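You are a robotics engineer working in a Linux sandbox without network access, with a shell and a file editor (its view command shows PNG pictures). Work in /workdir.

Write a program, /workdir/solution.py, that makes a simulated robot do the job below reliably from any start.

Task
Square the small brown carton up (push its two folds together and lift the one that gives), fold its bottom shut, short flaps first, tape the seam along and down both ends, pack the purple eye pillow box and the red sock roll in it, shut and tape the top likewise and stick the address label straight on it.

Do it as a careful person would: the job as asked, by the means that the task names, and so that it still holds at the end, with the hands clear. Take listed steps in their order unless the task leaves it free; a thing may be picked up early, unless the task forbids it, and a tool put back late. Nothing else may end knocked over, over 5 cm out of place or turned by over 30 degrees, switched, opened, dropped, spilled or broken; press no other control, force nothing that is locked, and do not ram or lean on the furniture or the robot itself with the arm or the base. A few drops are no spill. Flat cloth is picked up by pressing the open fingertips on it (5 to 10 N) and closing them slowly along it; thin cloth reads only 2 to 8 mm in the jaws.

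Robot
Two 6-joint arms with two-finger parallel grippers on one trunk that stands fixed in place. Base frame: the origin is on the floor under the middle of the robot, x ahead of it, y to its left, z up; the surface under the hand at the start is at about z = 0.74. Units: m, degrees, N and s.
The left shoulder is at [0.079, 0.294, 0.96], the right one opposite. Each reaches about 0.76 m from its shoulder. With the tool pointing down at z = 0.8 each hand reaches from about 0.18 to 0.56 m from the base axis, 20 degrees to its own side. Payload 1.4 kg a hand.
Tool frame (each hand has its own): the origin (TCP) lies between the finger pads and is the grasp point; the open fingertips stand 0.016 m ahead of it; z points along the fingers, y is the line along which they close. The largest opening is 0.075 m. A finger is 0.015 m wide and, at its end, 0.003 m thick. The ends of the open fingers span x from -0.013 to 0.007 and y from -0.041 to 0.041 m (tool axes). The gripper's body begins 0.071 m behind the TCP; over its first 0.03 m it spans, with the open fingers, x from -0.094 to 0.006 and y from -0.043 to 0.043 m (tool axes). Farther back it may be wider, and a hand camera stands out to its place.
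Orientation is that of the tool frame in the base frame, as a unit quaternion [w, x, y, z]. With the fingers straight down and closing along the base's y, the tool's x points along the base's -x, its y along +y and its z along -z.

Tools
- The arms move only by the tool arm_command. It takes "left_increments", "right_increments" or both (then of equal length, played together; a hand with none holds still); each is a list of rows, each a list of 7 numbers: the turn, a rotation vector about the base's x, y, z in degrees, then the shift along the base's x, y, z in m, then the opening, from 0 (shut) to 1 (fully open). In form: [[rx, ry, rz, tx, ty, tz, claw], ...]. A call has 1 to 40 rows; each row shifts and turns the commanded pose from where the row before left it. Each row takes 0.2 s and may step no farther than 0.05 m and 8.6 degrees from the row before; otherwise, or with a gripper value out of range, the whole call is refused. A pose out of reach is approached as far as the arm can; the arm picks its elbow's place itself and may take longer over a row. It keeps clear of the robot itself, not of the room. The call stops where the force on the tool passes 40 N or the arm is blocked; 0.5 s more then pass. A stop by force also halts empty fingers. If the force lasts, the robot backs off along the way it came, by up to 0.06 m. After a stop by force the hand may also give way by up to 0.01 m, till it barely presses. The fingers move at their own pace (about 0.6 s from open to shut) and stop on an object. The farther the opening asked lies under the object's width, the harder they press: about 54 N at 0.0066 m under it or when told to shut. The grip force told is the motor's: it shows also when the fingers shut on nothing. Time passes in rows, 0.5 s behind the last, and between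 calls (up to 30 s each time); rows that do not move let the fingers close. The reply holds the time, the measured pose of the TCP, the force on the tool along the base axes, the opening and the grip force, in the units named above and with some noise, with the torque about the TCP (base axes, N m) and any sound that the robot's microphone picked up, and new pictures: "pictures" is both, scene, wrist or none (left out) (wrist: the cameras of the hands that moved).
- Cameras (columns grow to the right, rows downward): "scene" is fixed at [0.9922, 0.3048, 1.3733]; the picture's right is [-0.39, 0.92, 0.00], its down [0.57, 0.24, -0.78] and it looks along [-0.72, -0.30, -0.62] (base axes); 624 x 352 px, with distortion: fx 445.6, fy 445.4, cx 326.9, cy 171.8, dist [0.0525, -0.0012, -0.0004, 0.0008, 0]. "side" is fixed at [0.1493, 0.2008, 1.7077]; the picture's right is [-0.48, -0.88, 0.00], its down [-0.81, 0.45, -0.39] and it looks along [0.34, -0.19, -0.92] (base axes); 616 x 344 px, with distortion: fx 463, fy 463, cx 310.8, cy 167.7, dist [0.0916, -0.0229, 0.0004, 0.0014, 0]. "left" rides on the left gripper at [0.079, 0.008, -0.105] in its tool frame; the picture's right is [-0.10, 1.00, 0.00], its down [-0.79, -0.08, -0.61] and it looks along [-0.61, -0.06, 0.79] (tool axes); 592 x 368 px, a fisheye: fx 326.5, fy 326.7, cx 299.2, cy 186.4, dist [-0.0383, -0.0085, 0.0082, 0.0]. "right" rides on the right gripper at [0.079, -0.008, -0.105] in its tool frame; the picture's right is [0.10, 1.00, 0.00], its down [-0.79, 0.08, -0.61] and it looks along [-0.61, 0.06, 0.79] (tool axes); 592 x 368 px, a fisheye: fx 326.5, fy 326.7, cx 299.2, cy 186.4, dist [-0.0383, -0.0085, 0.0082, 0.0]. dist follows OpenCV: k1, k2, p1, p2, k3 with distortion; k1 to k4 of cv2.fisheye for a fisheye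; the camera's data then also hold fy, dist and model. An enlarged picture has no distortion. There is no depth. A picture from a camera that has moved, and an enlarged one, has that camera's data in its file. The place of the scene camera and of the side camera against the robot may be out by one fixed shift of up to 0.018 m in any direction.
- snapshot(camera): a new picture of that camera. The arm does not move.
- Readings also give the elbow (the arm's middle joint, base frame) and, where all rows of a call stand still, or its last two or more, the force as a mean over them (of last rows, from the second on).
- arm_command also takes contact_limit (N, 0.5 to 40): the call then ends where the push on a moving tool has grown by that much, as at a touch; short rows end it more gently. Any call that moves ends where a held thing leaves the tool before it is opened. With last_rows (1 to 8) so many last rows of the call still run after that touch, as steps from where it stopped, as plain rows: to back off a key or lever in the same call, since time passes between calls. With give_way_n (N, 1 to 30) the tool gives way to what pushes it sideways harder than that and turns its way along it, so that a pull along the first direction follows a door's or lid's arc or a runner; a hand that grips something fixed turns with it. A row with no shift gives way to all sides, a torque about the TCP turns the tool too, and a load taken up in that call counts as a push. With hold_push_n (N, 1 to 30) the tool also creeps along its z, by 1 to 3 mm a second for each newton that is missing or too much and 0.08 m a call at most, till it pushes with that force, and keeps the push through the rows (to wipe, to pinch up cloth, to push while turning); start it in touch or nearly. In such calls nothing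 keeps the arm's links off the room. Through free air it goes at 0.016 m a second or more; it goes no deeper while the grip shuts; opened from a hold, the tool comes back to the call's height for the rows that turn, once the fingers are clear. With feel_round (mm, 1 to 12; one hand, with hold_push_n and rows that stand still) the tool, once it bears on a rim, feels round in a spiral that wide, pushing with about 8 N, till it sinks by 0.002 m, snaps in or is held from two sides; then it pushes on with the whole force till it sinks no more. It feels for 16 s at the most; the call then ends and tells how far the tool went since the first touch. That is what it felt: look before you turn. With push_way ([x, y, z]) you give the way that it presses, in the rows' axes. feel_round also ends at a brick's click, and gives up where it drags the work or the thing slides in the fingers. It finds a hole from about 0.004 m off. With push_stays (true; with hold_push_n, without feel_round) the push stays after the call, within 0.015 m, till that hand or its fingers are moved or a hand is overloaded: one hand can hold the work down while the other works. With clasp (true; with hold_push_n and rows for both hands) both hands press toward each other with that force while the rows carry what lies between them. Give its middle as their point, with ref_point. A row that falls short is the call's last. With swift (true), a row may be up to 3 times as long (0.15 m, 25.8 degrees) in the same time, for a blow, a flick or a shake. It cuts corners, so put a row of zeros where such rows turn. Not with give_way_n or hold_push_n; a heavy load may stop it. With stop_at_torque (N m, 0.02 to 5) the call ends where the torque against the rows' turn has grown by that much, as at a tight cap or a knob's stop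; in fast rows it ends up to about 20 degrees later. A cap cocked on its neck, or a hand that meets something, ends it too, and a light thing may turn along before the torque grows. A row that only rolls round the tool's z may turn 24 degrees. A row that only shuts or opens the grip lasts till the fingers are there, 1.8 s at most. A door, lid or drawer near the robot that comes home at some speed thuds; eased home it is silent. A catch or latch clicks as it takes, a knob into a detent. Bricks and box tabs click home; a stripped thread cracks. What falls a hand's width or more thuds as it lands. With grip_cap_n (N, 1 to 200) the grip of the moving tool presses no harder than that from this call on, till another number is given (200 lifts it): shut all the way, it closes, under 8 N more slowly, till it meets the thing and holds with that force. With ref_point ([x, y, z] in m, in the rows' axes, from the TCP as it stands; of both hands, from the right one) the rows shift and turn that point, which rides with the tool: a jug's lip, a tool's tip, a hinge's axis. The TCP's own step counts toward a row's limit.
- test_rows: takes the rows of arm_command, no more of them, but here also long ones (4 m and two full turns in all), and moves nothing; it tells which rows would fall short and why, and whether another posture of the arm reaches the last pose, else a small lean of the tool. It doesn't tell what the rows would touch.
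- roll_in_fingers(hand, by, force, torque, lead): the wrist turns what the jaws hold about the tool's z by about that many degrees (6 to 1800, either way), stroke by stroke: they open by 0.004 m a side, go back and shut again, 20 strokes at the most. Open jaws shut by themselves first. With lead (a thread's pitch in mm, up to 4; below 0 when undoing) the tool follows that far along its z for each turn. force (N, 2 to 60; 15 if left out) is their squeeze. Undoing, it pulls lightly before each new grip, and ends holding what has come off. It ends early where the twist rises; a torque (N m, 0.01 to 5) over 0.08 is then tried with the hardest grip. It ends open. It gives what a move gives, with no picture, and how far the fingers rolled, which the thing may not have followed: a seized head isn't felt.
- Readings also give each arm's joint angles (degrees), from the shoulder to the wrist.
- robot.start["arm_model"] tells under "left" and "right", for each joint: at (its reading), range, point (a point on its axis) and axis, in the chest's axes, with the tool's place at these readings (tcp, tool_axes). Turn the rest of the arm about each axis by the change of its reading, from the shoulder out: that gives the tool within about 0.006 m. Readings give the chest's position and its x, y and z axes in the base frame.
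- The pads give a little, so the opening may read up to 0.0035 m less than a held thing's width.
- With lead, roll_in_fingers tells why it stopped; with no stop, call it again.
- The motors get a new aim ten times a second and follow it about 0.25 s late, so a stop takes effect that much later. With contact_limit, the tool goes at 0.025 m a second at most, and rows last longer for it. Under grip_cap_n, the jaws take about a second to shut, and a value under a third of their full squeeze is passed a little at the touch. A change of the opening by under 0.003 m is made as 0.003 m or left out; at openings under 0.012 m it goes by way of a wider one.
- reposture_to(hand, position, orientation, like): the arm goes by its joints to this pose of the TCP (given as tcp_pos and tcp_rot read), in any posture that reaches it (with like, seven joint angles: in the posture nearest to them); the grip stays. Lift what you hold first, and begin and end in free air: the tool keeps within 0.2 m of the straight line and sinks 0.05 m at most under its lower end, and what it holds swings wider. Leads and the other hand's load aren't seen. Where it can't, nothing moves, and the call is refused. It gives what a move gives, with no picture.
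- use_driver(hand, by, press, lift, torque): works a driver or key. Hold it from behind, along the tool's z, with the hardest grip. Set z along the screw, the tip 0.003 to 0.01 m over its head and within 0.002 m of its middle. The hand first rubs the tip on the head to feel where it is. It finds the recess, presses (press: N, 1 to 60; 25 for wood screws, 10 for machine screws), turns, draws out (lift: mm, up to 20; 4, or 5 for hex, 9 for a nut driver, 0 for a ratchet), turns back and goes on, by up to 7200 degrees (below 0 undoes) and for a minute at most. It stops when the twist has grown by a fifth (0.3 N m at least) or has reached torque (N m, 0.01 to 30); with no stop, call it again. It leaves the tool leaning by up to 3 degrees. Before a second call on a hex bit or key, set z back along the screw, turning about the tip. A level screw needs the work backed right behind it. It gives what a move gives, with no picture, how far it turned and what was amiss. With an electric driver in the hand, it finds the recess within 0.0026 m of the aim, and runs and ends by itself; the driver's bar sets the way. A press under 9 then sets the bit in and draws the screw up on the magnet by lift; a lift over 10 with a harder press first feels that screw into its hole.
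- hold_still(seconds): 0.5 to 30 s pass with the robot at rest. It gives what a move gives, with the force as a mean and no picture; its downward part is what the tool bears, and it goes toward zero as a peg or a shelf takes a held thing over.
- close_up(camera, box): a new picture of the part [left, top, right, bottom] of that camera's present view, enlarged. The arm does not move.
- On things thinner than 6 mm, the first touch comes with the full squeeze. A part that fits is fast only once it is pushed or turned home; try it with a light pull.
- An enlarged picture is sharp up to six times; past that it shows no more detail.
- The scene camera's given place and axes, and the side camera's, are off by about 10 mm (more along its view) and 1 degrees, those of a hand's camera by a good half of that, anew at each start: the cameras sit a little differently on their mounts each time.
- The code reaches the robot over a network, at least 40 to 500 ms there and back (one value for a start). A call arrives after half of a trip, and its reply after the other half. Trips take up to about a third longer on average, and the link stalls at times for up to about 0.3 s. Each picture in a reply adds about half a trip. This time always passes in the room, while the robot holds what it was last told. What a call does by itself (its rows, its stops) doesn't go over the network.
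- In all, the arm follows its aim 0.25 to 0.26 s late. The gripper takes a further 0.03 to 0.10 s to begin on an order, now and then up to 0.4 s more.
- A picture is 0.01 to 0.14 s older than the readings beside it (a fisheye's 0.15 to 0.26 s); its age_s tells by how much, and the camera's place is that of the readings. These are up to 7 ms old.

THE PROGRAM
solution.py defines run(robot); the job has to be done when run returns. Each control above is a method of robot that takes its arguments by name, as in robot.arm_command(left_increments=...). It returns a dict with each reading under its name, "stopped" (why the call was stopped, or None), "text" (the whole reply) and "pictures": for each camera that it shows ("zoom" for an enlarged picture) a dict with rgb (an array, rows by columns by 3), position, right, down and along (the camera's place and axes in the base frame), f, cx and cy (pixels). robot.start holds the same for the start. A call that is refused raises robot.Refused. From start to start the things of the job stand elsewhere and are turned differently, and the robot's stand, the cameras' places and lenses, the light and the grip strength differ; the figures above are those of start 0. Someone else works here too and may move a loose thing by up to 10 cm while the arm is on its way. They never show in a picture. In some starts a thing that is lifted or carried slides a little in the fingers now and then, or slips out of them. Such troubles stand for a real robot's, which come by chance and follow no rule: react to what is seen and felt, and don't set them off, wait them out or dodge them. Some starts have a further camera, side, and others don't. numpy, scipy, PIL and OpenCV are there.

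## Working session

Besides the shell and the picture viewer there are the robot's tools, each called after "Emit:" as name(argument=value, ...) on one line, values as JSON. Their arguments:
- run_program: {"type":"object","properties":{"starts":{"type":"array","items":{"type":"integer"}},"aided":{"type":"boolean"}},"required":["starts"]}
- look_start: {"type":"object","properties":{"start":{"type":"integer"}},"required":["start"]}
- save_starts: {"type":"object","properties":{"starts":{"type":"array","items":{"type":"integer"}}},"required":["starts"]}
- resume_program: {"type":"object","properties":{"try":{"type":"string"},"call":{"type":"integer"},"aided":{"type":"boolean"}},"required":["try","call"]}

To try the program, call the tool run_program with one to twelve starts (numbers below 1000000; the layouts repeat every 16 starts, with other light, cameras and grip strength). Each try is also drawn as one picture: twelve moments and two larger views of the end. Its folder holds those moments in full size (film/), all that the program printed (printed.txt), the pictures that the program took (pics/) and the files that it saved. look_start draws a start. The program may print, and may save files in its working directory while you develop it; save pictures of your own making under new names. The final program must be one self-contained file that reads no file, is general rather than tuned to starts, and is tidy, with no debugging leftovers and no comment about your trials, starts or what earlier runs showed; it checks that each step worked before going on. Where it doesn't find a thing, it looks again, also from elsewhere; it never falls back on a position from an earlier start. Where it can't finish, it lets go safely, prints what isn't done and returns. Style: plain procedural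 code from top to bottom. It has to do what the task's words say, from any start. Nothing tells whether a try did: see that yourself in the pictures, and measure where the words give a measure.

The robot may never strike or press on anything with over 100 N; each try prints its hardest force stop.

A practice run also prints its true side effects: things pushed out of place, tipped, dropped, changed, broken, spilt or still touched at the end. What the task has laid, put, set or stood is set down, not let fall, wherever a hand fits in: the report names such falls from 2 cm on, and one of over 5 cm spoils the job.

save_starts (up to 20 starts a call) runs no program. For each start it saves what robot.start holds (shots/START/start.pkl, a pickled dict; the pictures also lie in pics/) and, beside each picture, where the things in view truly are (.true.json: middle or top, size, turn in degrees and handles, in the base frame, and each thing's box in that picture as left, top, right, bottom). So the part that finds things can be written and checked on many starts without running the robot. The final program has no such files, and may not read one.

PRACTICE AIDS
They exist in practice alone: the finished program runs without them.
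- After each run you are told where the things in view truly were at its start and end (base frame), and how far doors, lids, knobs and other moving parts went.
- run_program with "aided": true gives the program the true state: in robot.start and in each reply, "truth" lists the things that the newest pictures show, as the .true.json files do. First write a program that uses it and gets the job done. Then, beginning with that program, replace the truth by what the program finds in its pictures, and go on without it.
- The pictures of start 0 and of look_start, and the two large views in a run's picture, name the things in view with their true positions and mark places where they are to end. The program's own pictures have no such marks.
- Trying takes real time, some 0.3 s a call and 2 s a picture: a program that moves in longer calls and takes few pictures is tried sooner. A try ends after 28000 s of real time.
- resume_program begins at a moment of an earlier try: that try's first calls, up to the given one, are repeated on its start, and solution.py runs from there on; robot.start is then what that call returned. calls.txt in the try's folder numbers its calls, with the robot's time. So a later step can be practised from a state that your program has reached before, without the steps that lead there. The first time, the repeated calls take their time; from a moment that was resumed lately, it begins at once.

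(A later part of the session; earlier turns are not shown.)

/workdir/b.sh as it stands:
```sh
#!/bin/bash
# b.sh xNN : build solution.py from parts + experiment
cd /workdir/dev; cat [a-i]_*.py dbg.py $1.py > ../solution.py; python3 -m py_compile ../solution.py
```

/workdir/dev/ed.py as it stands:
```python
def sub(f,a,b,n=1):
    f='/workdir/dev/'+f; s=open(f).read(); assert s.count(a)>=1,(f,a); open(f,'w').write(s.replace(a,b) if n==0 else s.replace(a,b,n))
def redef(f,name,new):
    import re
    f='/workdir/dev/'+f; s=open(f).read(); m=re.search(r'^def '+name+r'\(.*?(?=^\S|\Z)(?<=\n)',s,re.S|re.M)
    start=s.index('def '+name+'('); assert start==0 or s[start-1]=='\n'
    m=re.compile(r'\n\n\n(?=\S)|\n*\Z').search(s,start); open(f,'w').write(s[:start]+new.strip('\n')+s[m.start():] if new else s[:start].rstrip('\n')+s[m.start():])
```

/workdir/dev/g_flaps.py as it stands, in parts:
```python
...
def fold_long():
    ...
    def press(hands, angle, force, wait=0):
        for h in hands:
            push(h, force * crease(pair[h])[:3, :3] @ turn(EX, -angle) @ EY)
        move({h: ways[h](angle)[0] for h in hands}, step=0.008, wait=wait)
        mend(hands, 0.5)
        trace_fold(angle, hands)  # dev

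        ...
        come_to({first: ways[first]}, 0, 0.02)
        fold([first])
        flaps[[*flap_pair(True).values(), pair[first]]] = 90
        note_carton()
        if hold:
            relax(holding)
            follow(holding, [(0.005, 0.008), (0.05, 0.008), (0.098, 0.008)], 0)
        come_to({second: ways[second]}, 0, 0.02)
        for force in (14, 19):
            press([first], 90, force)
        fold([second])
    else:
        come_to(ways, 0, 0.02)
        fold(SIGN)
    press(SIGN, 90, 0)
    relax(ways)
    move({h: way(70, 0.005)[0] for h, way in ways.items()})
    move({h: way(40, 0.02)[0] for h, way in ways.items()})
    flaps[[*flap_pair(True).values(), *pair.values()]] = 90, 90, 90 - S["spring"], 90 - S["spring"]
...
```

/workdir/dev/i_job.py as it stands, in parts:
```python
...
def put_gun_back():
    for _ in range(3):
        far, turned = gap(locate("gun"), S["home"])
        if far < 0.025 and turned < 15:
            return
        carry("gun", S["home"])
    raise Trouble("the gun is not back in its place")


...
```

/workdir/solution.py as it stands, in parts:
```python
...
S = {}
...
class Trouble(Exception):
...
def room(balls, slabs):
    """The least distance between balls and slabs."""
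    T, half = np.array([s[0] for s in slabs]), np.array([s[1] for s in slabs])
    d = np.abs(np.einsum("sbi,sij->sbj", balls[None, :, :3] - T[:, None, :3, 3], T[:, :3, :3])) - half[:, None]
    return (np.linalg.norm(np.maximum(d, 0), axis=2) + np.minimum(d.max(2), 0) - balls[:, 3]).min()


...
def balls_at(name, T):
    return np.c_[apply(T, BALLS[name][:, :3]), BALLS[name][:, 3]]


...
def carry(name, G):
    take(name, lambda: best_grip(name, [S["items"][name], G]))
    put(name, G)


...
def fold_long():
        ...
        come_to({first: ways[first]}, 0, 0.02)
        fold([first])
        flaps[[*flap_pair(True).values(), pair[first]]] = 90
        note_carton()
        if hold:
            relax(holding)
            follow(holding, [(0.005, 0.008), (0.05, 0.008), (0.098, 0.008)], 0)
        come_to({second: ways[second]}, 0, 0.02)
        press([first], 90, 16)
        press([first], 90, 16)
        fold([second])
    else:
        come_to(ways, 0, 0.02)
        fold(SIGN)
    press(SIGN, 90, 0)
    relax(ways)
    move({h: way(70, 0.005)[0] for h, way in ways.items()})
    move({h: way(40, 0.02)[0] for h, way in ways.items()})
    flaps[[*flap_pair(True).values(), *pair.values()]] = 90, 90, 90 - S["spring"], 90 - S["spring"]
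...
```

```bash
cd /workdir/dev && python3 - <<'E'
from ed import *
sub('g_flaps.py','''        press([first], 90, 16)
        press([first], 90, 16)
''','''        for force in (14, 19):
            press([first], 90, force)
''')
E
cat f_bits.py h_tape.py
```

```text
# ---------------------------------------------------------------- taking things and putting them down

ROLLER = vec(0.141, -0.0495, 0)
BAR = np.array([(x, 0, 0, 0.03) for x in (-0.042, -0.014, 0.014, 0.042)])
BALLS = dict(box=BAR, sock=BAR, gun=np.array(
    [(0.0355 + 0.03 * math.cos(a), 0.009 + 0.03 * math.sin(a), 0, 0.033) for a in np.arange(6) * math.pi / 3]
    + [(0.1, -0.025, 0, 0.03), (0.141, -0.0495, 0.012, 0.016), (0.141, -0.0495, -0.012, 0.016)]
    + [(x, -0.0165, 0, 0.02) for x in np.arange(-0.14, -0.02, 0.025)]))
HANDLE = [("red", block((-0.153, -0.029), (-0.0275, -0.0075), (-0.014, 0.014)))]
JAWS = dict(box=(1.0, 0.051, 12), sock=(1.0, 0.047, 12), gun=(0.8, 0.022, 200))


def ease(hand, poses, skip=("carton", "table", "arm")):
    """How comfortably an arm follows these poses: below 0 it cannot, 1 is ample."""
    found = [joints(hand, T) for T in poses]
    margin = min(m for _, m in found)
    jump = max([np.abs(a[0] - b[0]).max() for a, b in zip(found, found[1:])], default=0)
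    if margin < 4 or jump > 70:
        return min(margin - 4, 70 - jump) / 20 - 1
    return min((margin - 4) / 20, (min(clearance(hand, q, skip) for q, _ in found) - 0.005) / 0.02, 1) + margin / 1000


def balls_at(name, T):
    return np.c_[apply(T, BALLS[name][:, :3]), BALLS[name][:, 3]]


def gun_grip(side, lean, along=-0.045):
    """The tool's pose in the gun's frame, with the camera towards the roller (side 1) or away from it."""
    return pose(aim(turn(EY, -lean) @ -EZ, side * EX), (along, -0.0165, -0.007))


def bar_grip(end, tilt, offset=0.0):
    """The tool's pose in the frame of the box or the sock roll."""
    return pose(turn(EZ, 90 - 90 * end), (0, 0, 0)) @ at_tip(turn(EY, tilt) @ aim(-EZ, EX), (offset, 0, -0.002), vec(0, 0, 0.016))


def best_grip(name, places, grips=None):
    """The grip that suits a thing best at all these places, with its rating."""
    hand = HANDS[name]
    if grips is None and name == "gun":
        grips = [gun_grip(-1, lean, -0.055) for lean in (20, 5, 35)]
    elif grips is None:
        grips = [bar_grip(end, tilt) for tilt in (0, 15, -15, 30, -30) for end in (1, -1)]
    claw, S["claw"][hand] = S["claw"][hand], JAWS[name][0]
    rated = [(min(ease(hand, [G @ K, backed(G @ K, 0.07)], ("table", "arm", name)) for G in places) - n / 100, K) for n, K in enumerate(grips)]
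    S["claw"][hand] = claw
    return max(rated, key=lambda r: r[0])


def hold(name, K):
    """Notes that a hand holds a thing with this grip."""
    hand = HANDS[name]
    S["things"].pop(name, None)
    S["held"][hand], S["load"][hand] = (name, K), balls_at(name, inv(K))
    S["weight"][hand] = apply(inv(K), (0.025, 0, -0.005)), 4.5 * EZ * (name == "gun")


def unload(hand):
    S["held"][hand], S["load"][hand], S["weight"][hand] = None, None, (TIP, np.zeros(3))


def holds(name):
    return 0.6 < S["reply"][HANDS[name] + "_grip_width"] / JAWS[name][1] < 1.35


def shift_seen(name, view, G):
    """How far from G, along its own axes, a picture from close by shows a thing; far off where it does not show."""
    parts = SHAPES[name] if name != "gun" else SHAPES["gun"][2:] + HANDLE
    x = climb(lambda x: likeness([view], parts, G @ pose(np.eye(3), (*x, 0)))[0], np.zeros(2), (0.012, 0.008), 5)[1]
    seen = shows([view], parts, G @ pose(np.eye(3), (*x, 0)), 0.2)
    tell_shift(name, view, G, x)  # dev
    return vec(*x, 0) if seen else np.ones(3)


def unmoved(name):
    return np.linalg.norm(shift_seen(name, look(HANDS[name]), S["items"][name])) < 0.014


def shift_held(name, K):
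    """How far from its place for this grip the hand's camera sees the box or the sock roll, or the hub of the gun."""
    view = look(HANDS[name])
    G = view["T"] @ inv(K)
    if name != "gun":
        return shift_seen(name, view, G) * EX
    if K[0, 0] < 0:
        return np.zeros(3)
    return climb(lambda d: likeness([view], SHAPES["gun"][2:], G @ pose(np.eye(3), d))[0], np.zeros(3), (0.004, 0.002, 0.004), 4)[1] * (1, 0, 1)


def check_grip(name, most):
    """Sees whether the held thing has slid between the jaws, and notes and returns the grip as it is now."""
    K = S["held"][HANDS[name]][1]
    slid = shift_held(name, K) - S["first shift"]
    print("  slid", name, (slid * 1000).round(1), S["reply"][HANDS[name] + "_grip_width"])  # dev
    if holds(name) and np.linalg.norm(slid) < 0.06:
        hold(name, shifted(K, -slid))
    if not holds(name) or np.linalg.norm(slid) > most:
        raise Trouble(f"the {name} has slipped in the fingers")
    return shifted(K, -slid)


def take(name, choose):
    """Picks a thing up from the table with the grip that choose() gives after its rating; returns that choice."""
    hand, (claw, _, force) = HANDS[name], JAWS[name]
    for _ in range(5):
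        G = locate(name)
        choice = choose()
        rating, K = choice[:2]
        if rating < -0.3:
            raise Trouble(f"the {name} cannot be gripped where it lies")
        travel(hand, backed(G @ K, 0.07), claw, exact=True)
        if not unmoved(name):
            continue
        move({hand: G @ K}, step=0.012)
        if unmoved(name):
            settle({hand: G @ K})
            move({}, {hand: 0.0}, wait=6, grip_cap_n=force)
            S["first shift"] = shift_held(name, K)
            print(f"took {name} {rating:.2f}", S["reply"][hand + "_grip_width"], (S["first shift"] * 1000).round(1))  # dev
            if holds(name) and np.linalg.norm(S["first shift"]) < 0.014:
                hold(name, K)
                move({hand: shifted(G @ K, 0.06 * EZ)}, step=0.012)
                return choice
            move({}, {hand: claw}, wait=3, grip_cap_n=200)
        move({hand: backed(G @ K, 0.07)})
    raise Trouble(f"the {name} does not stay in the hand")


def put(name, G):
    """Sets the held thing down on the table at G."""
    hand = HANDS[name]
    T = G @ S["held"][hand][1]
    travel(hand, shifted(T, 0.05 * EZ), exact=True)
    if not holds(name):
        raise Trouble(f"the {name} is no longer in the hand")
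    move({hand: shifted(T, 0.003 * EZ)}, step=0.01)
    unload(hand)
    move({hand: T}, wait=1)
    move({}, {hand: JAWS[name][0]}, wait=3, grip_cap_n=200)
    note_item(name, G)
    move({hand: backed(T, 0.07)})


def spot_rating(name, G, needed):
    """How well a thing lies at G: on the table, clear of the room that is needed, and easy to take again."""
    balls = balls_at(name, G)
    bearing = balls[:9]
    free = min(room(balls, needed + [s for other, thing in S["things"].items() if other not in (name, "carton") for s in thing]),
               bearing[:, 0].min() - (S["mat"][0] - 0.185), 0.61 - np.abs(bearing[:, 1] - S["mat"][1]).max())
    if free < 0:
        return free - 1
    if name == "gun":
        return min(free / 0.03, best_grip(name, [turn_about(G, -9), turn_about(G, 9)], [gun_grip(1, 15)])[0] + 0.15, 1)
    return min(free / 0.03, best_grip(name, [G], [bar_grip(end, tilt) for tilt in (15, -15) for end in (1, -1)])[0], 1)


def free_spot(name, needed):
    """The best place for a thing that is in the way, or for the gun to lie turned for the grip that tapes."""
    A, best = S["items"][name], (0, None)
    yaws = range(48, 113, 8) if name == "gun" else heading(turn(EZ, 90) @ A[:3, :3]) + vec(0, 30, -30, 60, -60, 90)
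    for x, y, yaw in itertools.product(np.arange(0.26, 0.64, 0.025), np.arange(0.22, 0.6, 0.025) * SIGN[HANDS[name]], yaws):
        G = pose(turn(EZ, yaw), (x, y, A[2, 3]))
        if name != "gun" and G[:3, 0] @ A[:3, 0] < 0:
            G = turn_about(G, 180)
        cost = 0.6 * gap(A, G)[0] + gap(A, G)[1] / 900
        rating = min(spot_rating(name, G, needed), 0.8) if 0.8 - cost > best[0] else 0
        if rating - cost > best[0]:
            best = max(best, (min(rating, best_grip(name, [A, G])[0] + 0.2) - cost, G), key=lambda b: b[0])
    print("  spot", name, round(best[0], 2), best[1] is not None and (best[1][:2, 3].round(3), round(yaw_of(best[1]))))  # dev
    if best[1] is None:
        raise Trouble(f"there is no free place for the {name}")
    return best[1]


def carry(name, G):
    take(name, lambda: best_grip(name, [S["items"][name], G]))
    put(name, G)


# ---------------------------------------------------------------- taping

def gun_at(F, along, up, tilt, bank=0):
    """The gun's pose with its roller's middle at this place by the seam and its handle tilted forward."""
    R = turn(EY, tilt) @ turn(EX, bank) @ np.column_stack([-EZ, -EX, EY])
    return F @ at_tip(R, (along, 0, up), ROLLER)


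def strokes(far, near):
    """The roller's places, the gun's tilts and the pushes (forward, down): to the first part of the top, and from there on."""
    first = [(-0.16, -0.02, far, 0, 0), (-0.145, -0.045, far, 0, 0), (-0.128, -0.045, far, 0, 0), (-0.128, -0.045, far, 4, 0)]
    first += [(-0.128, z, far, 7, 0) for z in (-0.045, -0.033, -0.021, -0.01)]
    first += [(-0.128, -0.003, far + 5, 2, 0), (-0.122, 0.014, far / 2 - 5, 0, 0), (-0.1, 0.016, -10, 0, 0)]
    first += [(-0.1, 0.011, -10, 0, down) for down in (0, 4, 8)] + [(s, 0.01, -10, 0, 8) for s in (-0.088, -0.076, -0.064, -0.052)]
    rest = [(s, 0.008, tilt, 0, 8) for s, tilt in zip(np.arange(-0.04, 0.105, 0.018), (-10, -10, -5, 0, 5, 10, 18, 26, 34))]
    rest += [(0.1, 0.008, 45, 0, 4), (0.104, 0.014, near - 12, 0, 0), (0.13, 0.012, near - 4, 0, 0), (0.132, -0.008, near, 0, 0),
             (0.13, -0.022, near, 0, 0), (0.125, -0.022, near, 0, 0)]
    rest += [(0.124, z, near, -4, 0) for z in np.linspace(-0.022, -0.046 if upper_end() else -0.056, 4)]
    return first, rest


def plan_tape(F, H):
    """How well the seam at F can be taped; the gun's tilts at both walls; the left hand's poses across the seam and beside it."""
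    load, claws = S["load"]["right"], dict(S["claw"])
    S["load"]["right"], S["claw"]["right"] = balls_at("gun", inv(H)), 0.3

    def stroke(stages):
        poses = [gun_at(F, *stage[:3]) @ H for stage in stages]
        return ease("right", poses, ("carton", "gun", "arm")), np.vstack([arm_balls("right", joints("right", T)[0]) for T in poses])

    def best_press(options, balls, rise):
        rated = sorted(((ease("left", [T, shifted(T, rise * EZ)], ("carton", "arm")) - cost, T) for T, cost in options), key=lambda o: -o[0])
        best = (-2, None)
        for rating, T in rated:
            if rating > best[0]:
                best = max(best, (min(rating, apart(arm_balls("left", joints("left", T)[0]), balls) / 0.03), T), key=lambda b: b[0])
        return best

    first = {far: stroke(strokes(far, 0)[0][:2] + strokes(far, 0)[0][5::4]) for far in (-50, -42, -34, -26)}
    far = max(first, key=lambda f: min(first[f][0], 0.6) - f / 200)
    S["claw"]["left"] = 0.6
    across = best_press([(F @ at_tip(turn(EY, lean) @ aim(-EZ, roll * EX), (along, 0, 0)), abs(along - 0.05) * 5 + abs(lean - 20) / 200)
                         for along in (0.05, 0.065) for lean in range(10, 51, 8) for roll in (1, -1)], first[far][1], 0.075)
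    S["claw"]["left"] = 0.0
    options = [(F @ at_tip(turn(EZ, way) @ turn(EX, lean) @ turn(EZ, roll) @ aim(-EZ, EX), (along, -0.058, 0.002)), lean / 200 + abs(along) * 2)
               for along in (-0.04, 0, 0.04) for way in (0, 25, 50) for lean in (35, 50) for roll in range(0, 360, 30)]
    best = (-3, None, None)
    for near in (64, 58, 52):
        rest = strokes(0, near)[1]
        rating, balls = stroke(rest[::3] + [(*rest[-1][:2], tilt) for tilt in (near, 34)])
        beside = best_press(options, balls, 0.04)
        best = max(best, (min(rating, beside[0]) + near / 200 - 0.32, near, beside[1]), key=lambda b: b[0])
    S["load"]["right"], S["claw"] = load, claws
    S["why"] = np.round([first[far][0], across[0], rating, beside[0]], 2)  # dev
    return min(first[far][0], across[0], best[0]), far, best[1], across[1], best[2]


def hold_flaps(T):
    """Catches both long flaps with the left hand's open fingers and presses them shut."""
    def way(rise, claw):
        return shifted(T, rise * EZ), claw
    travel("left", *way(0.075, 1.0), exact=True)
    follow({"left": way}, ((0.04, 1.0), (0.03, 0.9), (0.02, 0.8), (0.01, 0.7), (0.005, 0.65), (0, 0.6), (-0.003, 0.6), (-0.003, 0.6)))
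    S["carton"]["flaps"][4 * upper_end():][:4] = 90
    note_carton()


def tape_seam():
    """Holds the long flaps shut and runs the gun up one end wall, along the seam and down the other, where it cuts the tape."""
    H, F = gun_grip(1, 15), seam()
    rating, far, near, across, beside = plan_tape(F, H)
    print("tape", round(rating, 2), far, near, S["why"])  # dev
    if rating < -0.2:
        raise Trouble("the hands cannot reach along the seam")
    first, rest = strokes(far, near)
    travel("right", rest_pose("right"))
    hold_flaps(across)
    take("gun", lambda: best_grip("gun", [S["items"]["gun"]], [gun_grip(1, 15)]))
    travel("right", gun_at(F, *first[0][:3]) @ H, exact=True)
    H = check_grip("gun", 0.009)

    def roll(along, up, tilt, forward=0, down=0):
        mend(["right"], 0.8)
        push("right", F[:3, :3] @ (forward, 0, -down), apply(inv(H), ROLLER))
        move({"right": gun_at(F, along, up, tilt) @ H}, step=0.006)

    def lift_left():
        push("left")
        move({"left": S["goal"]["left"]})
        relax(["left"])
        move({"left": shifted(S["goal"]["left"], 0.04 * EZ - 0.02 * F[:3, 1])})

    roll(*first[0])
    push("left", -8 * EZ)
    move({"left": S["goal"]["left"]})
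    S["heard"] = []
    for stage in first[1:]:
        roll(*stage)
    lift_left()
    travel("left", shifted(beside, 0.025 * EZ), 0.0, exact=True)
    move({"left": beside}, step=0.008)
    for force in (6, 12):
        mend(["left"], 0.8)
        push("left", -force * EZ)
        move({"left": beside})
    for stage in rest:
        if stage[2] == 45:
            push("left", -15 * EZ + 2 * F[:3, 0])
            move({"left": beside})
        roll(*stage)
    trace_gun(F, H, stage)  # dev
    for tilt in range(near - 6, 21, -6):
        if S["heard"][-1:] != ["snap"]:
            stage = (*stage[:2], tilt)
            roll(*stage, -4)
    print("heard", S["heard"], stage)  # dev
    roll(0.145, *stage[1:3])
    relax(["right"])
    lift_left()
    travel("left", rest_pose("left"))
    put("gun", S["items"]["gun"])


def leg_contrast(view, end):
    """How much the middle of an end wall, just under the rim, differs from the card on both sides of it."""
    strips = (apply(seam(), block((end * (LENGTH / 2 + BOARD),), w + vec(-0.005, 0, 0.005), (-0.012, -0.018, -0.024))) for w in (0, -0.04, 0.04))
    tape, *card = (np.median(sample(view["tone"], project(view["pic"], view["C"], points)), 0) for points in strips)
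    return np.linalg.norm(tape - card, axis=1).min()


def tape_lies():
    """Whether the hands' cameras show tape all along the seam and down both end walls."""
    F = seam()
    far = watch("right", apply(F, (-LENGTH / 2, 0, -0.02)), 0.28, 40, 70)
    patches = [[("orange", block((s - 0.03, s + 0.03), (-0.012, 0.012), (0,)))] for s in (-0.07, 0, 0.07)]
    print("  tape seen", [(shows([view], patch, F), S["why"])[1] for patch in patches for view in S["views"]], leg_contrast(far, -1), leg_contrast(S["views"][0], 1)); S["far"] = far["pic"]["rgb"]; dump_views("t%d" % upper_end(), S["views"] + [far])  # dev
    along = all(any(shows([view], patch, F, 0.1) for view in S["views"] + [far]) for patch in patches)
    return along and min(leg_contrast(far, -1), leg_contrast(S["views"][0], 1)) > 0.05


def tape_end():
    """Brings the carton to where the arms reach along its seam, tapes it, and sees that the tape holds."""
    long = list(flap_pair(False).values())
    see_carton(loose=not upper_end(), free=long)
    if min(S["carton"]["flaps"][long]) < 28:
        fold_long()
    clear_bench(-0.1)
    bring(*S["places"]["top" if upper_end() else "bottom"], suits=lambda: plan_tape(seam(), gun_grip(1, 15))[0] > 0.22)
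    tape_seam()
    note_carton(skew=90)
    see_carton()
    if not tape_lies():
        raise Trouble("the tape does not lie along the seam and down both ends")
```

```bash
cd /workdir/dev && python3 - <<'E'
from ed import *
sub('i_job.py','''        carry("gun", S["home"])
''','''        if room(balls_at("gun", S["home"]), [slab for name in ("sock", "box", "carton") for slab in S["things"].get(name, [])]) < 0:
            raise Trouble("something lies in the gun's place")
        carry("gun", S["home"])
''')
E
cd .. && ./b.sh x50 && echo "STOP=5" >> solution.py && python3 -c "import solution" && tail -5 solution.py
```

```text
def run(robot):
    first=TAGS.index(FROM) if FROM else TAGS.index(dict(long='shut1').get(STATE,STATE))+1 if RUN else 0
    STEPS[:]=[(what,staged(tag,step)) for tag,(what,step) in list(zip(TAGS,STEPS))[first:TAGS.index(LAST)+1]]
    _run(robot)
STOP=5
```

Emit:
run_program(starts=[65,67,69,71,72,73,74,75,76,77,78,79], aided=true)

```text
start 65: the program ran to its end; ended at 1020 s after 657 calls; force stops 0; side effects: none; picture: runs/098_start65/film.png
truly, at the start (base frame, m): small brown carton middle [0.478, -0.006, 0.742], turned -100.0 degrees; purple eye pillow box middle [0.428, 0.217, 0.758], turned 174.0 degrees; small brown carton inside top [0.434, 0.002, 0.818], turned -100.0 degrees; red sock roll middle [0.425, -0.303, 0.76], turned -84.0 degrees; address label middle [0.576, 0.331, 0.815], turned -94.0 degrees; small brown carton back bottom flap middle [0.364, -0.138, 0.751], turned to 0.0 degrees (shut 90.0, open 0.0); small brown carton left bottom flap middle [0.401, 0.043, 0.748], turned to 0.0 degrees (shut 90.0, open 0.0); small brown carton back wall middle [0.452, -0.154, 0.751], turned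 to 178.0 degrees (shut 90.0, open 0.0); small brown carton front bottom flap middle [0.391, 0.01, 0.742], turned to 0.0 degrees (shut 90.0, open 0.0); small brown carton left wall middle [0.484, 0.028, 0.748], turned to 2.0 degrees (shut 90.0, open 0.0); small brown carton back top flap middle [0.539, -0.169, 0.751], turned to 0.0 degrees (shut 90.0, open 0.0); small brown carton front top flap middle [0.566, -0.022, 0.742], turned to 0.0 degrees (shut 90.0, open 0.0); small brown carton left top flap middle [0.568, 0.013, 0.748], turned to 0.0 degrees (shut 90.0, open 0.0); label feeder middle [0.602, 0.329, 0.777], turned -94.0 degrees
truly, at the end (base frame, m): small brown carton middle [0.308, 0.039, 0.792], turned 8.0 degrees; purple eye pillow box middle [0.35, -0.036, 0.765], turned 98.0 degrees; red sock roll middle [0.345, 0.016, 0.767], turned -82.0 degrees; address label middle [0.576, 0.331, 0.815], turned -94.0 degrees; small brown carton back top flap middle [0.338, -0.117, 0.881], turned to -7.6 degrees (shut 90.0, open 0.0); small brown carton back wall middle [0.337, -0.112, 0.792], turned to 92.5 degrees (shut 90.0, open 0.0); small brown carton left top flap middle [0.25, -0.046, 0.84], turned to 88.0 degrees (shut 90.0, open 0.0); small brown carton front top flap middle [0.309, 0.035, 0.881], turned to 6.4 degrees (shut 90.0, open 0.0); small brown carton left wall middle [0.212, -0.053, 0.792], turned to 87.5 degrees (shut 90.0, open 0.0); small brown carton back bottom flap middle [0.331, -0.074, 0.742], turned to 90.0 degrees (shut 90.0, open 0.0); small brown carton right top flap middle [0.397, -0.027, 0.849], turned to 75.0 degrees (shut 90.0, open 0.0); small brown carton left bottom flap middle [0.25, -0.046, 0.745], turned to 89.7 degrees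 (shut 90.0, open 0.0); label feeder middle [0.602, 0.329, 0.777], turned -94.0 degrees; red tape gun middle [0.619, -0.454, 0.769], turned 6.0 degrees
truly, parts that move: small brown carton back bottom flap turns from 90 (shut) to 0 (open) degrees: 0 at the start, -1 to 90.3 on the way, 90 at the end; small brown carton left bottom flap turns from 90 (shut) to 0 (open) degrees: 0 at the start, 0 to 154.5 on the way, 89.7 at the end; small brown carton back wall turns from 90 (shut) to 0 (open) degrees: 178 at the start, 45 to 178 on the way, 92.5 at the end; small brown carton front bottom flap turns from 90 (shut) to 0 (open) degrees: 0 at the start, 0 to 90.3 on the way, 90 at the end; small brown carton left wall turns from 90 (shut) to 0 (open) degrees: 2 at the start, 2 to 135 on the way, 87.5 at the end; small brown carton back top flap turns from 90 (shut) to 0 (open) degrees: 0 at the start, -20 to 8.2 on the way, -7.6 at the end; small brown carton front top flap turns from 90 (shut) to 0 (open) degrees: 0 at the start, 0 to 19.8 on the way, 6.4 at the end; small brown carton left top flap turns from 90 (shut) to 0 (open) degrees: 0 at the start, 0 to 151.2 on the way, 88 at the end

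start 67: the program ran to its end; ended at 653 s after 382 calls; force stops 0; side effects: none; picture: runs/098_start67/film.png
truly, at the start (base frame, m): small brown carton middle [0.428, 0.137, 0.742], turned -114.0 degrees; purple eye pillow box middle [0.367, 0.347, 0.758], turned -47.0 degrees; small brown carton inside top [0.387, 0.155, 0.818], turned -114.0 degrees; red sock roll middle [0.464, -0.202, 0.76], turned -94.0 degrees; address label middle [0.542, 0.448, 0.815], turned -113.0 degrees; small brown carton back bottom flap middle [0.285, 0.036, 0.751], turned to 0.0 degrees (shut 90.0, open 0.0); small brown carton right bottom flap middle [0.275, 0.002, 0.744], turned to -0.0 degrees (shut 90.0, open 0.0); small brown carton back wall middle [0.367, 0.0, 0.751], turned to 178.0 degrees (shut 90.0, open 0.0); small brown carton back top flap middle [0.448, -0.036, 0.751], turned to 0.0 degrees (shut 90.0, open 0.0); small brown carton left bottom flap middle [0.364, 0.203, 0.748], turned to 0.0 degrees (shut 90.0, open 0.0); small brown carton front bottom flap middle [0.346, 0.173, 0.742], turned to 0.0 degrees (shut 90.0, open 0.0); small brown carton left wall middle [0.442, 0.169, 0.748], turned to 2.0 degrees (shut 90.0, open 0.0); small brown carton front top flap middle [0.509, 0.101, 0.742], turned to 0.0 degrees (shut 90.0, open 0.0); small brown carton left top flap middle [0.519, 0.134, 0.748], turned to 0.0 degrees (shut 90.0, open 0.0); label feeder middle [0.566, 0.438, 0.777], turned -113.0 degrees
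truly, at the end (base frame, m): small brown carton middle [0.447, -0.307, 0.866], turned -20.0 degrees; purple eye pillow box middle [0.349, 0.37, 0.758], turned -46.0 degrees; small brown carton inside top [0.473, -0.235, 0.911], turned -20.0 degrees; red sock roll middle [0.337, -0.319, 0.76], turned -98.0 degrees; address label middle [0.542, 0.448, 0.815], turned -113.0 degrees; red tape gun middle [0.481, -0.482, 0.769], turned 57.0 degrees; small brown carton front bottom flap middle [0.46, -0.271, 0.917], turned to 90.5 degrees (shut 90.0, open 0.0); small brown carton front top flap middle [0.447, -0.308, 0.778], turned to -1.4 degrees (shut 90.0, open 0.0); small brown carton right bottom flap middle [0.546, -0.259, 0.912], turned to 91.4 degrees (shut 90.0, open 0.0); small brown carton right wall middle [0.581, -0.273, 0.866], turned to 87.5 degrees (shut 90.0, open 0.0); small brown carton left bottom flap middle [0.406, -0.213, 0.912], turned to 92.5 degrees (shut 90.0, open 0.0); small brown carton back bottom flap middle [0.492, -0.201, 0.917], turned to 90.3 degrees (shut 90.0, open 0.0); small brown carton left wall middle [0.37, -0.198, 0.866], turned to 87.5 degrees (shut 90.0, open 0.0); small brown carton left top flap middle [0.371, -0.199, 0.782], turned to 0.9 degrees (shut 90.0, open 0.0); small brown carton back wall middle [0.504, -0.165, 0.866], turned to 92.5 degrees (shut 90.0, open 0.0); small brown carton back top flap middle [0.504, -0.166, 0.778], turned to 1.5 degrees (shut 90.0, open 0.0)
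truly, parts that move: small brown carton back bottom flap turns from 90 (shut) to 0 (open) degrees: 0 at the start, -2.2 to 90.3 on the way, 90.3 at the end; small brown carton right bottom flap turns from 90 (shut) to 0 (open) degrees: -0 at the start, -0 to 152 on the way, 91.4 at the end; small brown carton back wall turns from 90 (shut) to 0 (open) degrees: 178 at the start, 45 to 178 on the way, 92.5 at the end; small brown carton back top flap turns from 90 (shut) to 0 (open) degrees: 0 at the start, -0.2 to 2.2 on the way, 1.5 at the end; small brown carton left bottom flap turns from 90 (shut) to 0 (open) degrees: 0 at the start, 0 to 156.6 on the way, 92.5 at the end; small brown carton front bottom flap turns from 90 (shut) to 0 (open) degrees: 0 at the start, -1.6 to 90.5 on the way, 90.5 at the end; small brown carton left wall turns from 90 (shut) to 0 (open) degrees: 2 at the start, 2 to 135 on the way, 87.5 at the end; small brown carton front top flap turns from 90 (shut) to 0 (open) degrees: 0 at the start, -1.4 to 2 on the way, -1.4 at the end

start 69: the program ran to its end; ended at 758 s after 456 calls; force stops 0; side effects: none; picture: runs/098_start69/film.png
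truly, at the start (base frame, m): purple eye pillow box middle [0.43, 0.283, 0.758], turned -179.0 degrees; small brown carton inside top [0.442, 0.085, 0.818], turned -99.0 degrees; red sock roll middle [0.439, -0.248, 0.76], turned -108.0 degrees; address label middle [0.526, 0.343, 0.815], turned -80.0 degrees; small brown carton back bottom flap middle [0.375, -0.057, 0.751], turned to 0.0 degrees (shut 90.0, open 0.0); small brown carton right bottom flap middle [0.374, -0.092, 0.744], turned to -0.0 degrees (shut 90.0, open 0.0); small brown carton back wall middle [0.463, -0.07, 0.751], turned to 178.0 degrees (shut 90.0, open 0.0); small brown carton front bottom flap middle [0.398, 0.092, 0.742], turned to 0.0 degrees (shut 90.0, open 0.0); small brown carton right wall middle [0.458, -0.105, 0.744], turned to 2.0 degrees (shut 90.0, open 0.0); small brown carton left bottom flap middle [0.407, 0.126, 0.748], turned to 0.0 degrees (shut 90.0, open 0.0); small brown carton left wall middle [0.491, 0.113, 0.748], turned to 2.0 degrees (shut 90.0, open 0.0); small brown carton back top flap middle [0.551, -0.084, 0.751], turned to 0.0 degrees (shut 90.0, open 0.0); small brown carton front top flap middle [0.574, 0.064, 0.742], turned to 0.0 degrees (shut 90.0, open 0.0); small brown carton left top flap middle [0.575, 0.1, 0.748], turned to 0.0 degrees (shut 90.0, open 0.0); label feeder middle [0.552, 0.348, 0.777], turned -80.0 degrees
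truly, at the end (base frame, m): small brown carton middle [0.431, -0.177, 0.866], turned -40.0 degrees; purple eye pillow box middle [0.393, 0.341, 0.758], turned -179.0 degrees; small brown carton inside top [0.481, -0.118, 0.911], turned -40.0 degrees; red sock roll middle [0.38, -0.353, 0.76], turned -168.0 degrees; address label middle [0.526, 0.343, 0.815], turned -80.0 degrees; small brown carton front bottom flap middle [0.436, -0.172, 0.955], turned to 9.8 degrees (shut 90.0, open 0.0); small brown carton front top flap middle [0.431, -0.177, 0.778], turned to -0.6 degrees (shut 90.0, open 0.0); label feeder middle [0.552, 0.348, 0.777], turned -80.0 degrees; small brown carton left bottom flap middle [0.426, -0.074, 0.914], turned to 88.7 degrees (shut 90.0, open 0.0); small brown carton right bottom flap middle [0.541, -0.166, 0.913], turned to 89.9 degrees (shut 90.0, open 0.0); small brown carton left wall middle [0.398, -0.048, 0.866], turned to 87.4 degrees (shut 90.0, open 0.0); small brown carton right wall middle [0.569, -0.192, 0.866], turned to 87.4 degrees (shut 90.0, open 0.0); small brown carton back bottom flap middle [0.517, -0.085, 0.942], turned to 48.8 degrees (shut 90.0, open 0.0); small brown carton right top flap middle [0.568, -0.192, 0.781], turned to 1.4 degrees (shut 90.0, open 0.0); small brown carton left top flap middle [0.397, -0.048, 0.781], turned to -1.4 degrees (shut 90.0, open 0.0); small brown carton back wall middle [0.535, -0.064, 0.866], turned to 92.6 degrees (shut 90.0, open 0.0)
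truly, parts that move: small brown carton back bottom flap turns from 90 (shut) to 0 (open) degrees: 0 at the start, -1.1 to 90.3 on the way, 48.8 at the end; small brown carton right bottom flap turns from 90 (shut) to 0 (open) degrees: -0 at the start, -0 to 152.6 on the way, 89.9 at the end; small brown carton back wall turns from 90 (shut) to 0 (open) degrees: 178 at the start, 45 to 178 on the way, 92.6 at the end; small brown carton front bottom flap turns from 90 (shut) to 0 (open) degrees: 0 at the start, -2 to 27.4 on the way, 9.8 at the end; small brown carton right wall turns from 90 (shut) to 0 (open) degrees: 2 at the start, 2 to 135 on the way, 87.4 at the end; small brown carton left bottom flap turns from 90 (shut) to 0 (open) degrees: 0 at the start, 0 to 151.8 on the way, 88.7 at the end; small brown carton left wall turns from 90 (shut) to 0 (open) degrees: 2 at the start, 2 to 135 on the way, 87.4 at the end; small brown carton back top flap turns from 90 (shut) to 0 (open) degrees: 0 at the start, 0 to 18.6 on the way, 7.6 at the end

start 71: the program ran to its end; ended at 499 s after 291 calls; force stops 0; side effects: none; picture: runs/098_start71/film.png
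truly, at the start (base frame, m): purple eye pillow box middle [0.538, 0.474, 0.758], turned 68.0 degrees; small brown carton inside top [0.507, 0.189, 0.818], turned -109.0 degrees; red sock roll middle [0.504, -0.164, 0.76], turned -109.0 degrees; address label middle [0.683, 0.474, 0.815], turned -86.0 degrees; small brown carton right bottom flap middle [0.408, 0.028, 0.744], turned to -0.0 degrees (shut 90.0, open 0.0); small brown carton back bottom flap middle [0.416, 0.062, 0.751], turned to 0.0 degrees (shut 90.0, open 0.0); small brown carton left bottom flap middle [0.48, 0.236, 0.748], turned to 0.0 degrees (shut 90.0, open 0.0); small brown carton front bottom flap middle [0.465, 0.204, 0.742], turned to 0.0 degrees (shut 90.0, open 0.0); small brown carton right wall middle [0.488, 0.0, 0.744], turned to 2.0 degrees (shut 90.0, open 0.0); small brown carton back wall middle [0.499, 0.033, 0.751], turned to 178.0 degrees (shut 90.0, open 0.0); small brown carton left wall middle [0.56, 0.208, 0.748], turned to 2.0 degrees (shut 90.0, open 0.0); small brown carton right top flap middle [0.568, -0.028, 0.744], turned to -0.0 degrees (shut 90.0, open 0.0); small brown carton back top flap middle [0.583, 0.004, 0.751], turned to 0.0 degrees (shut 90.0, open 0.0); small brown carton left top flap middle [0.641, 0.18, 0.748], turned to 0.0 degrees (shut 90.0, open 0.0); small brown carton front top flap middle [0.633, 0.145, 0.742], turned to 0.0 degrees (shut 90.0, open 0.0); label feeder middle [0.709, 0.476, 0.777], turned -86.0 degrees
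truly, at the end (base frame, m): small brown carton middle [0.378, -0.262, 0.866], turned -29.0 degrees; purple eye pillow box middle [0.538, 0.474, 0.758], turned 68.0 degrees; small brown carton inside top [0.415, -0.194, 0.911], turned -29.0 degrees; red sock roll middle [0.37, -0.367, 0.76], turned -156.0 degrees; address label middle [0.683, 0.474, 0.815], turned -86.0 degrees; small brown carton front bottom flap middle [0.393, -0.236, 0.942], turned to 49.8 degrees (shut 90.0, open 0.0); small brown carton left bottom flap middle [0.353, -0.162, 0.914], turned to 89.3 degrees (shut 90.0, open 0.0); small brown carton front top flap middle [0.38, -0.259, 0.778], turned to 3.9 degrees (shut 90.0, open 0.0); small brown carton left wall middle [0.32, -0.142, 0.866], turned to 87.5 degrees (shut 90.0, open 0.0); small brown carton right bottom flap middle [0.484, -0.23, 0.914], turned to 89.5 degrees (shut 90.0, open 0.0); small brown carton right wall middle [0.516, -0.25, 0.866], turned to 87.5 degrees (shut 90.0, open 0.0); small brown carton back bottom flap middle [0.454, -0.137, 0.955], turned to 11.4 degrees (shut 90.0, open 0.0); small brown carton left top flap middle [0.321, -0.142, 0.782], turned to 1.3 degrees (shut 90.0, open 0.0); small brown carton back wall middle [0.458, -0.13, 0.866], turned to 92.5 degrees (shut 90.0, open 0.0); small brown carton right top flap middle [0.516, -0.25, 0.782], turned to -0.0 degrees (shut 90.0, open 0.0); small brown carton back top flap middle [0.458, -0.13, 0.778], turned to 0.1 degrees (shut 90.0, open 0.0)
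truly, parts that move: small brown carton right bottom flap turns from 90 (shut) to 0 (open) degrees: -0 at the start, -0 to 151.5 on the way, 89.5 at the end; small brown carton back bottom flap turns from 90 (shut) to 0 (open) degrees: 0 at the start, -1.7 to 37.6 on the way, 11.4 at the end; small brown carton left bottom flap turns from 90 (shut) to 0 (open) degrees: 0 at the start, 0 to 154 on the way, 89.3 at the end; small brown carton front bottom flap turns from 90 (shut) to 0 (open) degrees: 0 at the start, -1.5 to 90.3 on the way, 49.8 at the end; small brown carton right wall turns from 90 (shut) to 0 (open) degrees: 2 at the start, 2 to 135 on the way, 87.5 at the end; small brown carton back wall turns from 90 (shut) to 0 (open) degrees: 178 at the start, 45 to 178 on the way, 92.5 at the end; small brown carton left wall turns from 90 (shut) to 0 (open) degrees: 2 at the start, 2 to 135 on the way, 87.5 at the end; small brown carton right top flap turns from 90 (shut) to 0 (open) degrees: -0 at the start, -0 to -0 on the way, -0 at the end

start 72: the program ran to its end; ended at 801 s after 393 calls; force stops 0; side effects: none; picture: runs/098_start72/film.png
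truly, at the start (base frame, m): purple eye pillow box middle [0.33, 0.273, 0.758], turned -22.0 degrees; small brown carton inside top [0.374, 0.056, 0.818], turned -82.0 degrees; red sock roll middle [0.334, -0.27, 0.76], turned 105.0 degrees; address label middle [0.482, 0.315, 0.815], turned -78.0 degrees; small brown carton back bottom flap middle [0.351, -0.099, 0.751], turned to 0.0 degrees (shut 90.0, open 0.0); small brown carton front bottom flap middle [0.33, 0.05, 0.742], turned to 0.0 degrees (shut 90.0, open 0.0); small brown carton left bottom flap middle [0.329, 0.085, 0.748], turned to 0.0 degrees (shut 90.0, open 0.0); small brown carton back wall middle [0.439, -0.086, 0.751], turned to 178.0 degrees (shut 90.0, open 0.0); small brown carton left wall middle [0.413, 0.097, 0.748], turned to 2.0 degrees (shut 90.0, open 0.0); small brown carton left top flap middle [0.497, 0.109, 0.748], turned to 0.0 degrees (shut 90.0, open 0.0); small brown carton back top flap middle [0.527, -0.073, 0.751], turned to 0.0 degrees (shut 90.0, open 0.0); small brown carton front top flap middle [0.506, 0.075, 0.742], turned to 0.0 degrees (shut 90.0, open 0.0); label feeder middle [0.508, 0.321, 0.777], turned -78.0 degrees
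truly, at the end (base frame, m): small brown carton middle [0.402, -0.276, 0.775], turned -7.0 degrees; purple eye pillow box middle [0.332, 0.326, 0.758], turned -22.0 degrees; small brown carton inside top [0.399, -0.298, 0.861], turned -7.0 degrees; red sock roll middle [0.339, -0.34, 0.76], turned 105.0 degrees; address label middle [0.482, 0.315, 0.815], turned -78.0 degrees; small brown carton left bottom flap middle [0.328, -0.291, 0.86], turned to 90.7 degrees (shut 90.0, open 0.0); small brown carton back bottom flap middle [0.405, -0.293, 0.899], turned to 90.3 degrees (shut 90.0, open 0.0); small brown carton left wall middle [0.296, -0.241, 0.849], turned to 87.6 degrees (shut 90.0, open 0.0); small brown carton front bottom flap middle [0.397, -0.314, 0.825], turned to 90.4 degrees (shut 90.0, open 0.0); small brown carton back wall middle [0.413, -0.235, 0.922], turned to 92.4 degrees (shut 90.0, open 0.0); small brown carton right bottom flap middle [0.475, -0.309, 0.863], turned to 91.0 degrees (shut 90.0, open 0.0); small brown carton left top flap middle [0.308, -0.16, 0.825], turned to 0.9 degrees (shut 90.0, open 0.0); red tape gun middle [0.426, -0.421, 0.769], turned 6.0 degrees; small brown carton back top flap middle [0.424, -0.15, 0.897], turned to 0.7 degrees (shut 90.0, open 0.0); small brown carton right wall middle [0.518, -0.27, 0.848], turned to 87.6 degrees (shut 90.0, open 0.0); label feeder middle [0.508, 0.321, 0.777], turned -78.0 degrees
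truly, parts that move: small brown carton back bottom flap turns from 90 (shut) to 0 (open) degrees: 0 at the start, -2.3 to 90.3 on the way, 90.3 at the end; small brown carton front bottom flap turns from 90 (shut) to 0 (open) degrees: 0 at the start, -0.5 to 90.4 on the way, 90.4 at the end; small brown carton left bottom flap turns from 90 (shut) to 0 (open) degrees: 0 at the start, 0 to 150.2 on the way, 90.7 at the end; small brown carton back wall turns from 90 (shut) to 0 (open) degrees: 178 at the start, 45 to 178 on the way, 92.4 at the end; small brown carton left wall turns from 90 (shut) to 0 (open) degrees: 2 at the start, 2 to 135 on the way, 87.6 at the end; small brown carton left top flap turns from 90 (shut) to 0 (open) degrees: 0 at the start, 0 to 4.1 on the way, 0.9 at the end; small brown carton back top flap turns from 90 (shut) to 0 (open) degrees: 0 at the start, -1.3 to 3.9 on the way, 0.7 at the end; small brown carton front top flap turns from 90 (shut) to 0 (open) degrees: 0 at the start, -1.1 to 2.2 on the way, 1.5 at the end

start 73: the program ran to its end; ended at 558 s after 340 calls; force stops 0; side effects: none; picture: runs/098_start73/film.png
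truly, at the start (base frame, m): small brown carton middle [0.366, 0.178, 0.742], turned -90.0 degrees; purple eye pillow box middle [0.371, 0.389, 0.758], turned 14.0 degrees; small brown carton inside top [0.322, 0.178, 0.818], turned -90.0 degrees; red sock roll middle [0.389, -0.138, 0.76], turned -99.0 degrees; address label middle [0.502, 0.436, 0.815], turned -90.0 degrees; small brown carton back bottom flap middle [0.277, 0.028, 0.751], turned to 0.0 degrees (shut 90.0, open 0.0); small brown carton back wall middle [0.366, 0.028, 0.751], turned to 178.0 degrees (shut 90.0, open 0.0); small brown carton front bottom flap middle [0.277, 0.178, 0.742], turned to 0.0 degrees (shut 90.0, open 0.0); small brown carton back top flap middle [0.454, 0.028, 0.751], turned to 0.0 degrees (shut 90.0, open 0.0); small brown carton left bottom flap middle [0.281, 0.213, 0.748], turned to 0.0 degrees (shut 90.0, open 0.0); small brown carton left wall middle [0.366, 0.213, 0.748], turned to 2.0 degrees (shut 90.0, open 0.0); small brown carton front top flap middle [0.455, 0.178, 0.742], turned to 0.0 degrees (shut 90.0, open 0.0); small brown carton left top flap middle [0.451, 0.213, 0.748], turned to 0.0 degrees (shut 90.0, open 0.0); label feeder middle [0.528, 0.436, 0.777], turned -90.0 degrees; red tape gun middle [0.483, -0.312, 0.769], turned 26.0 degrees
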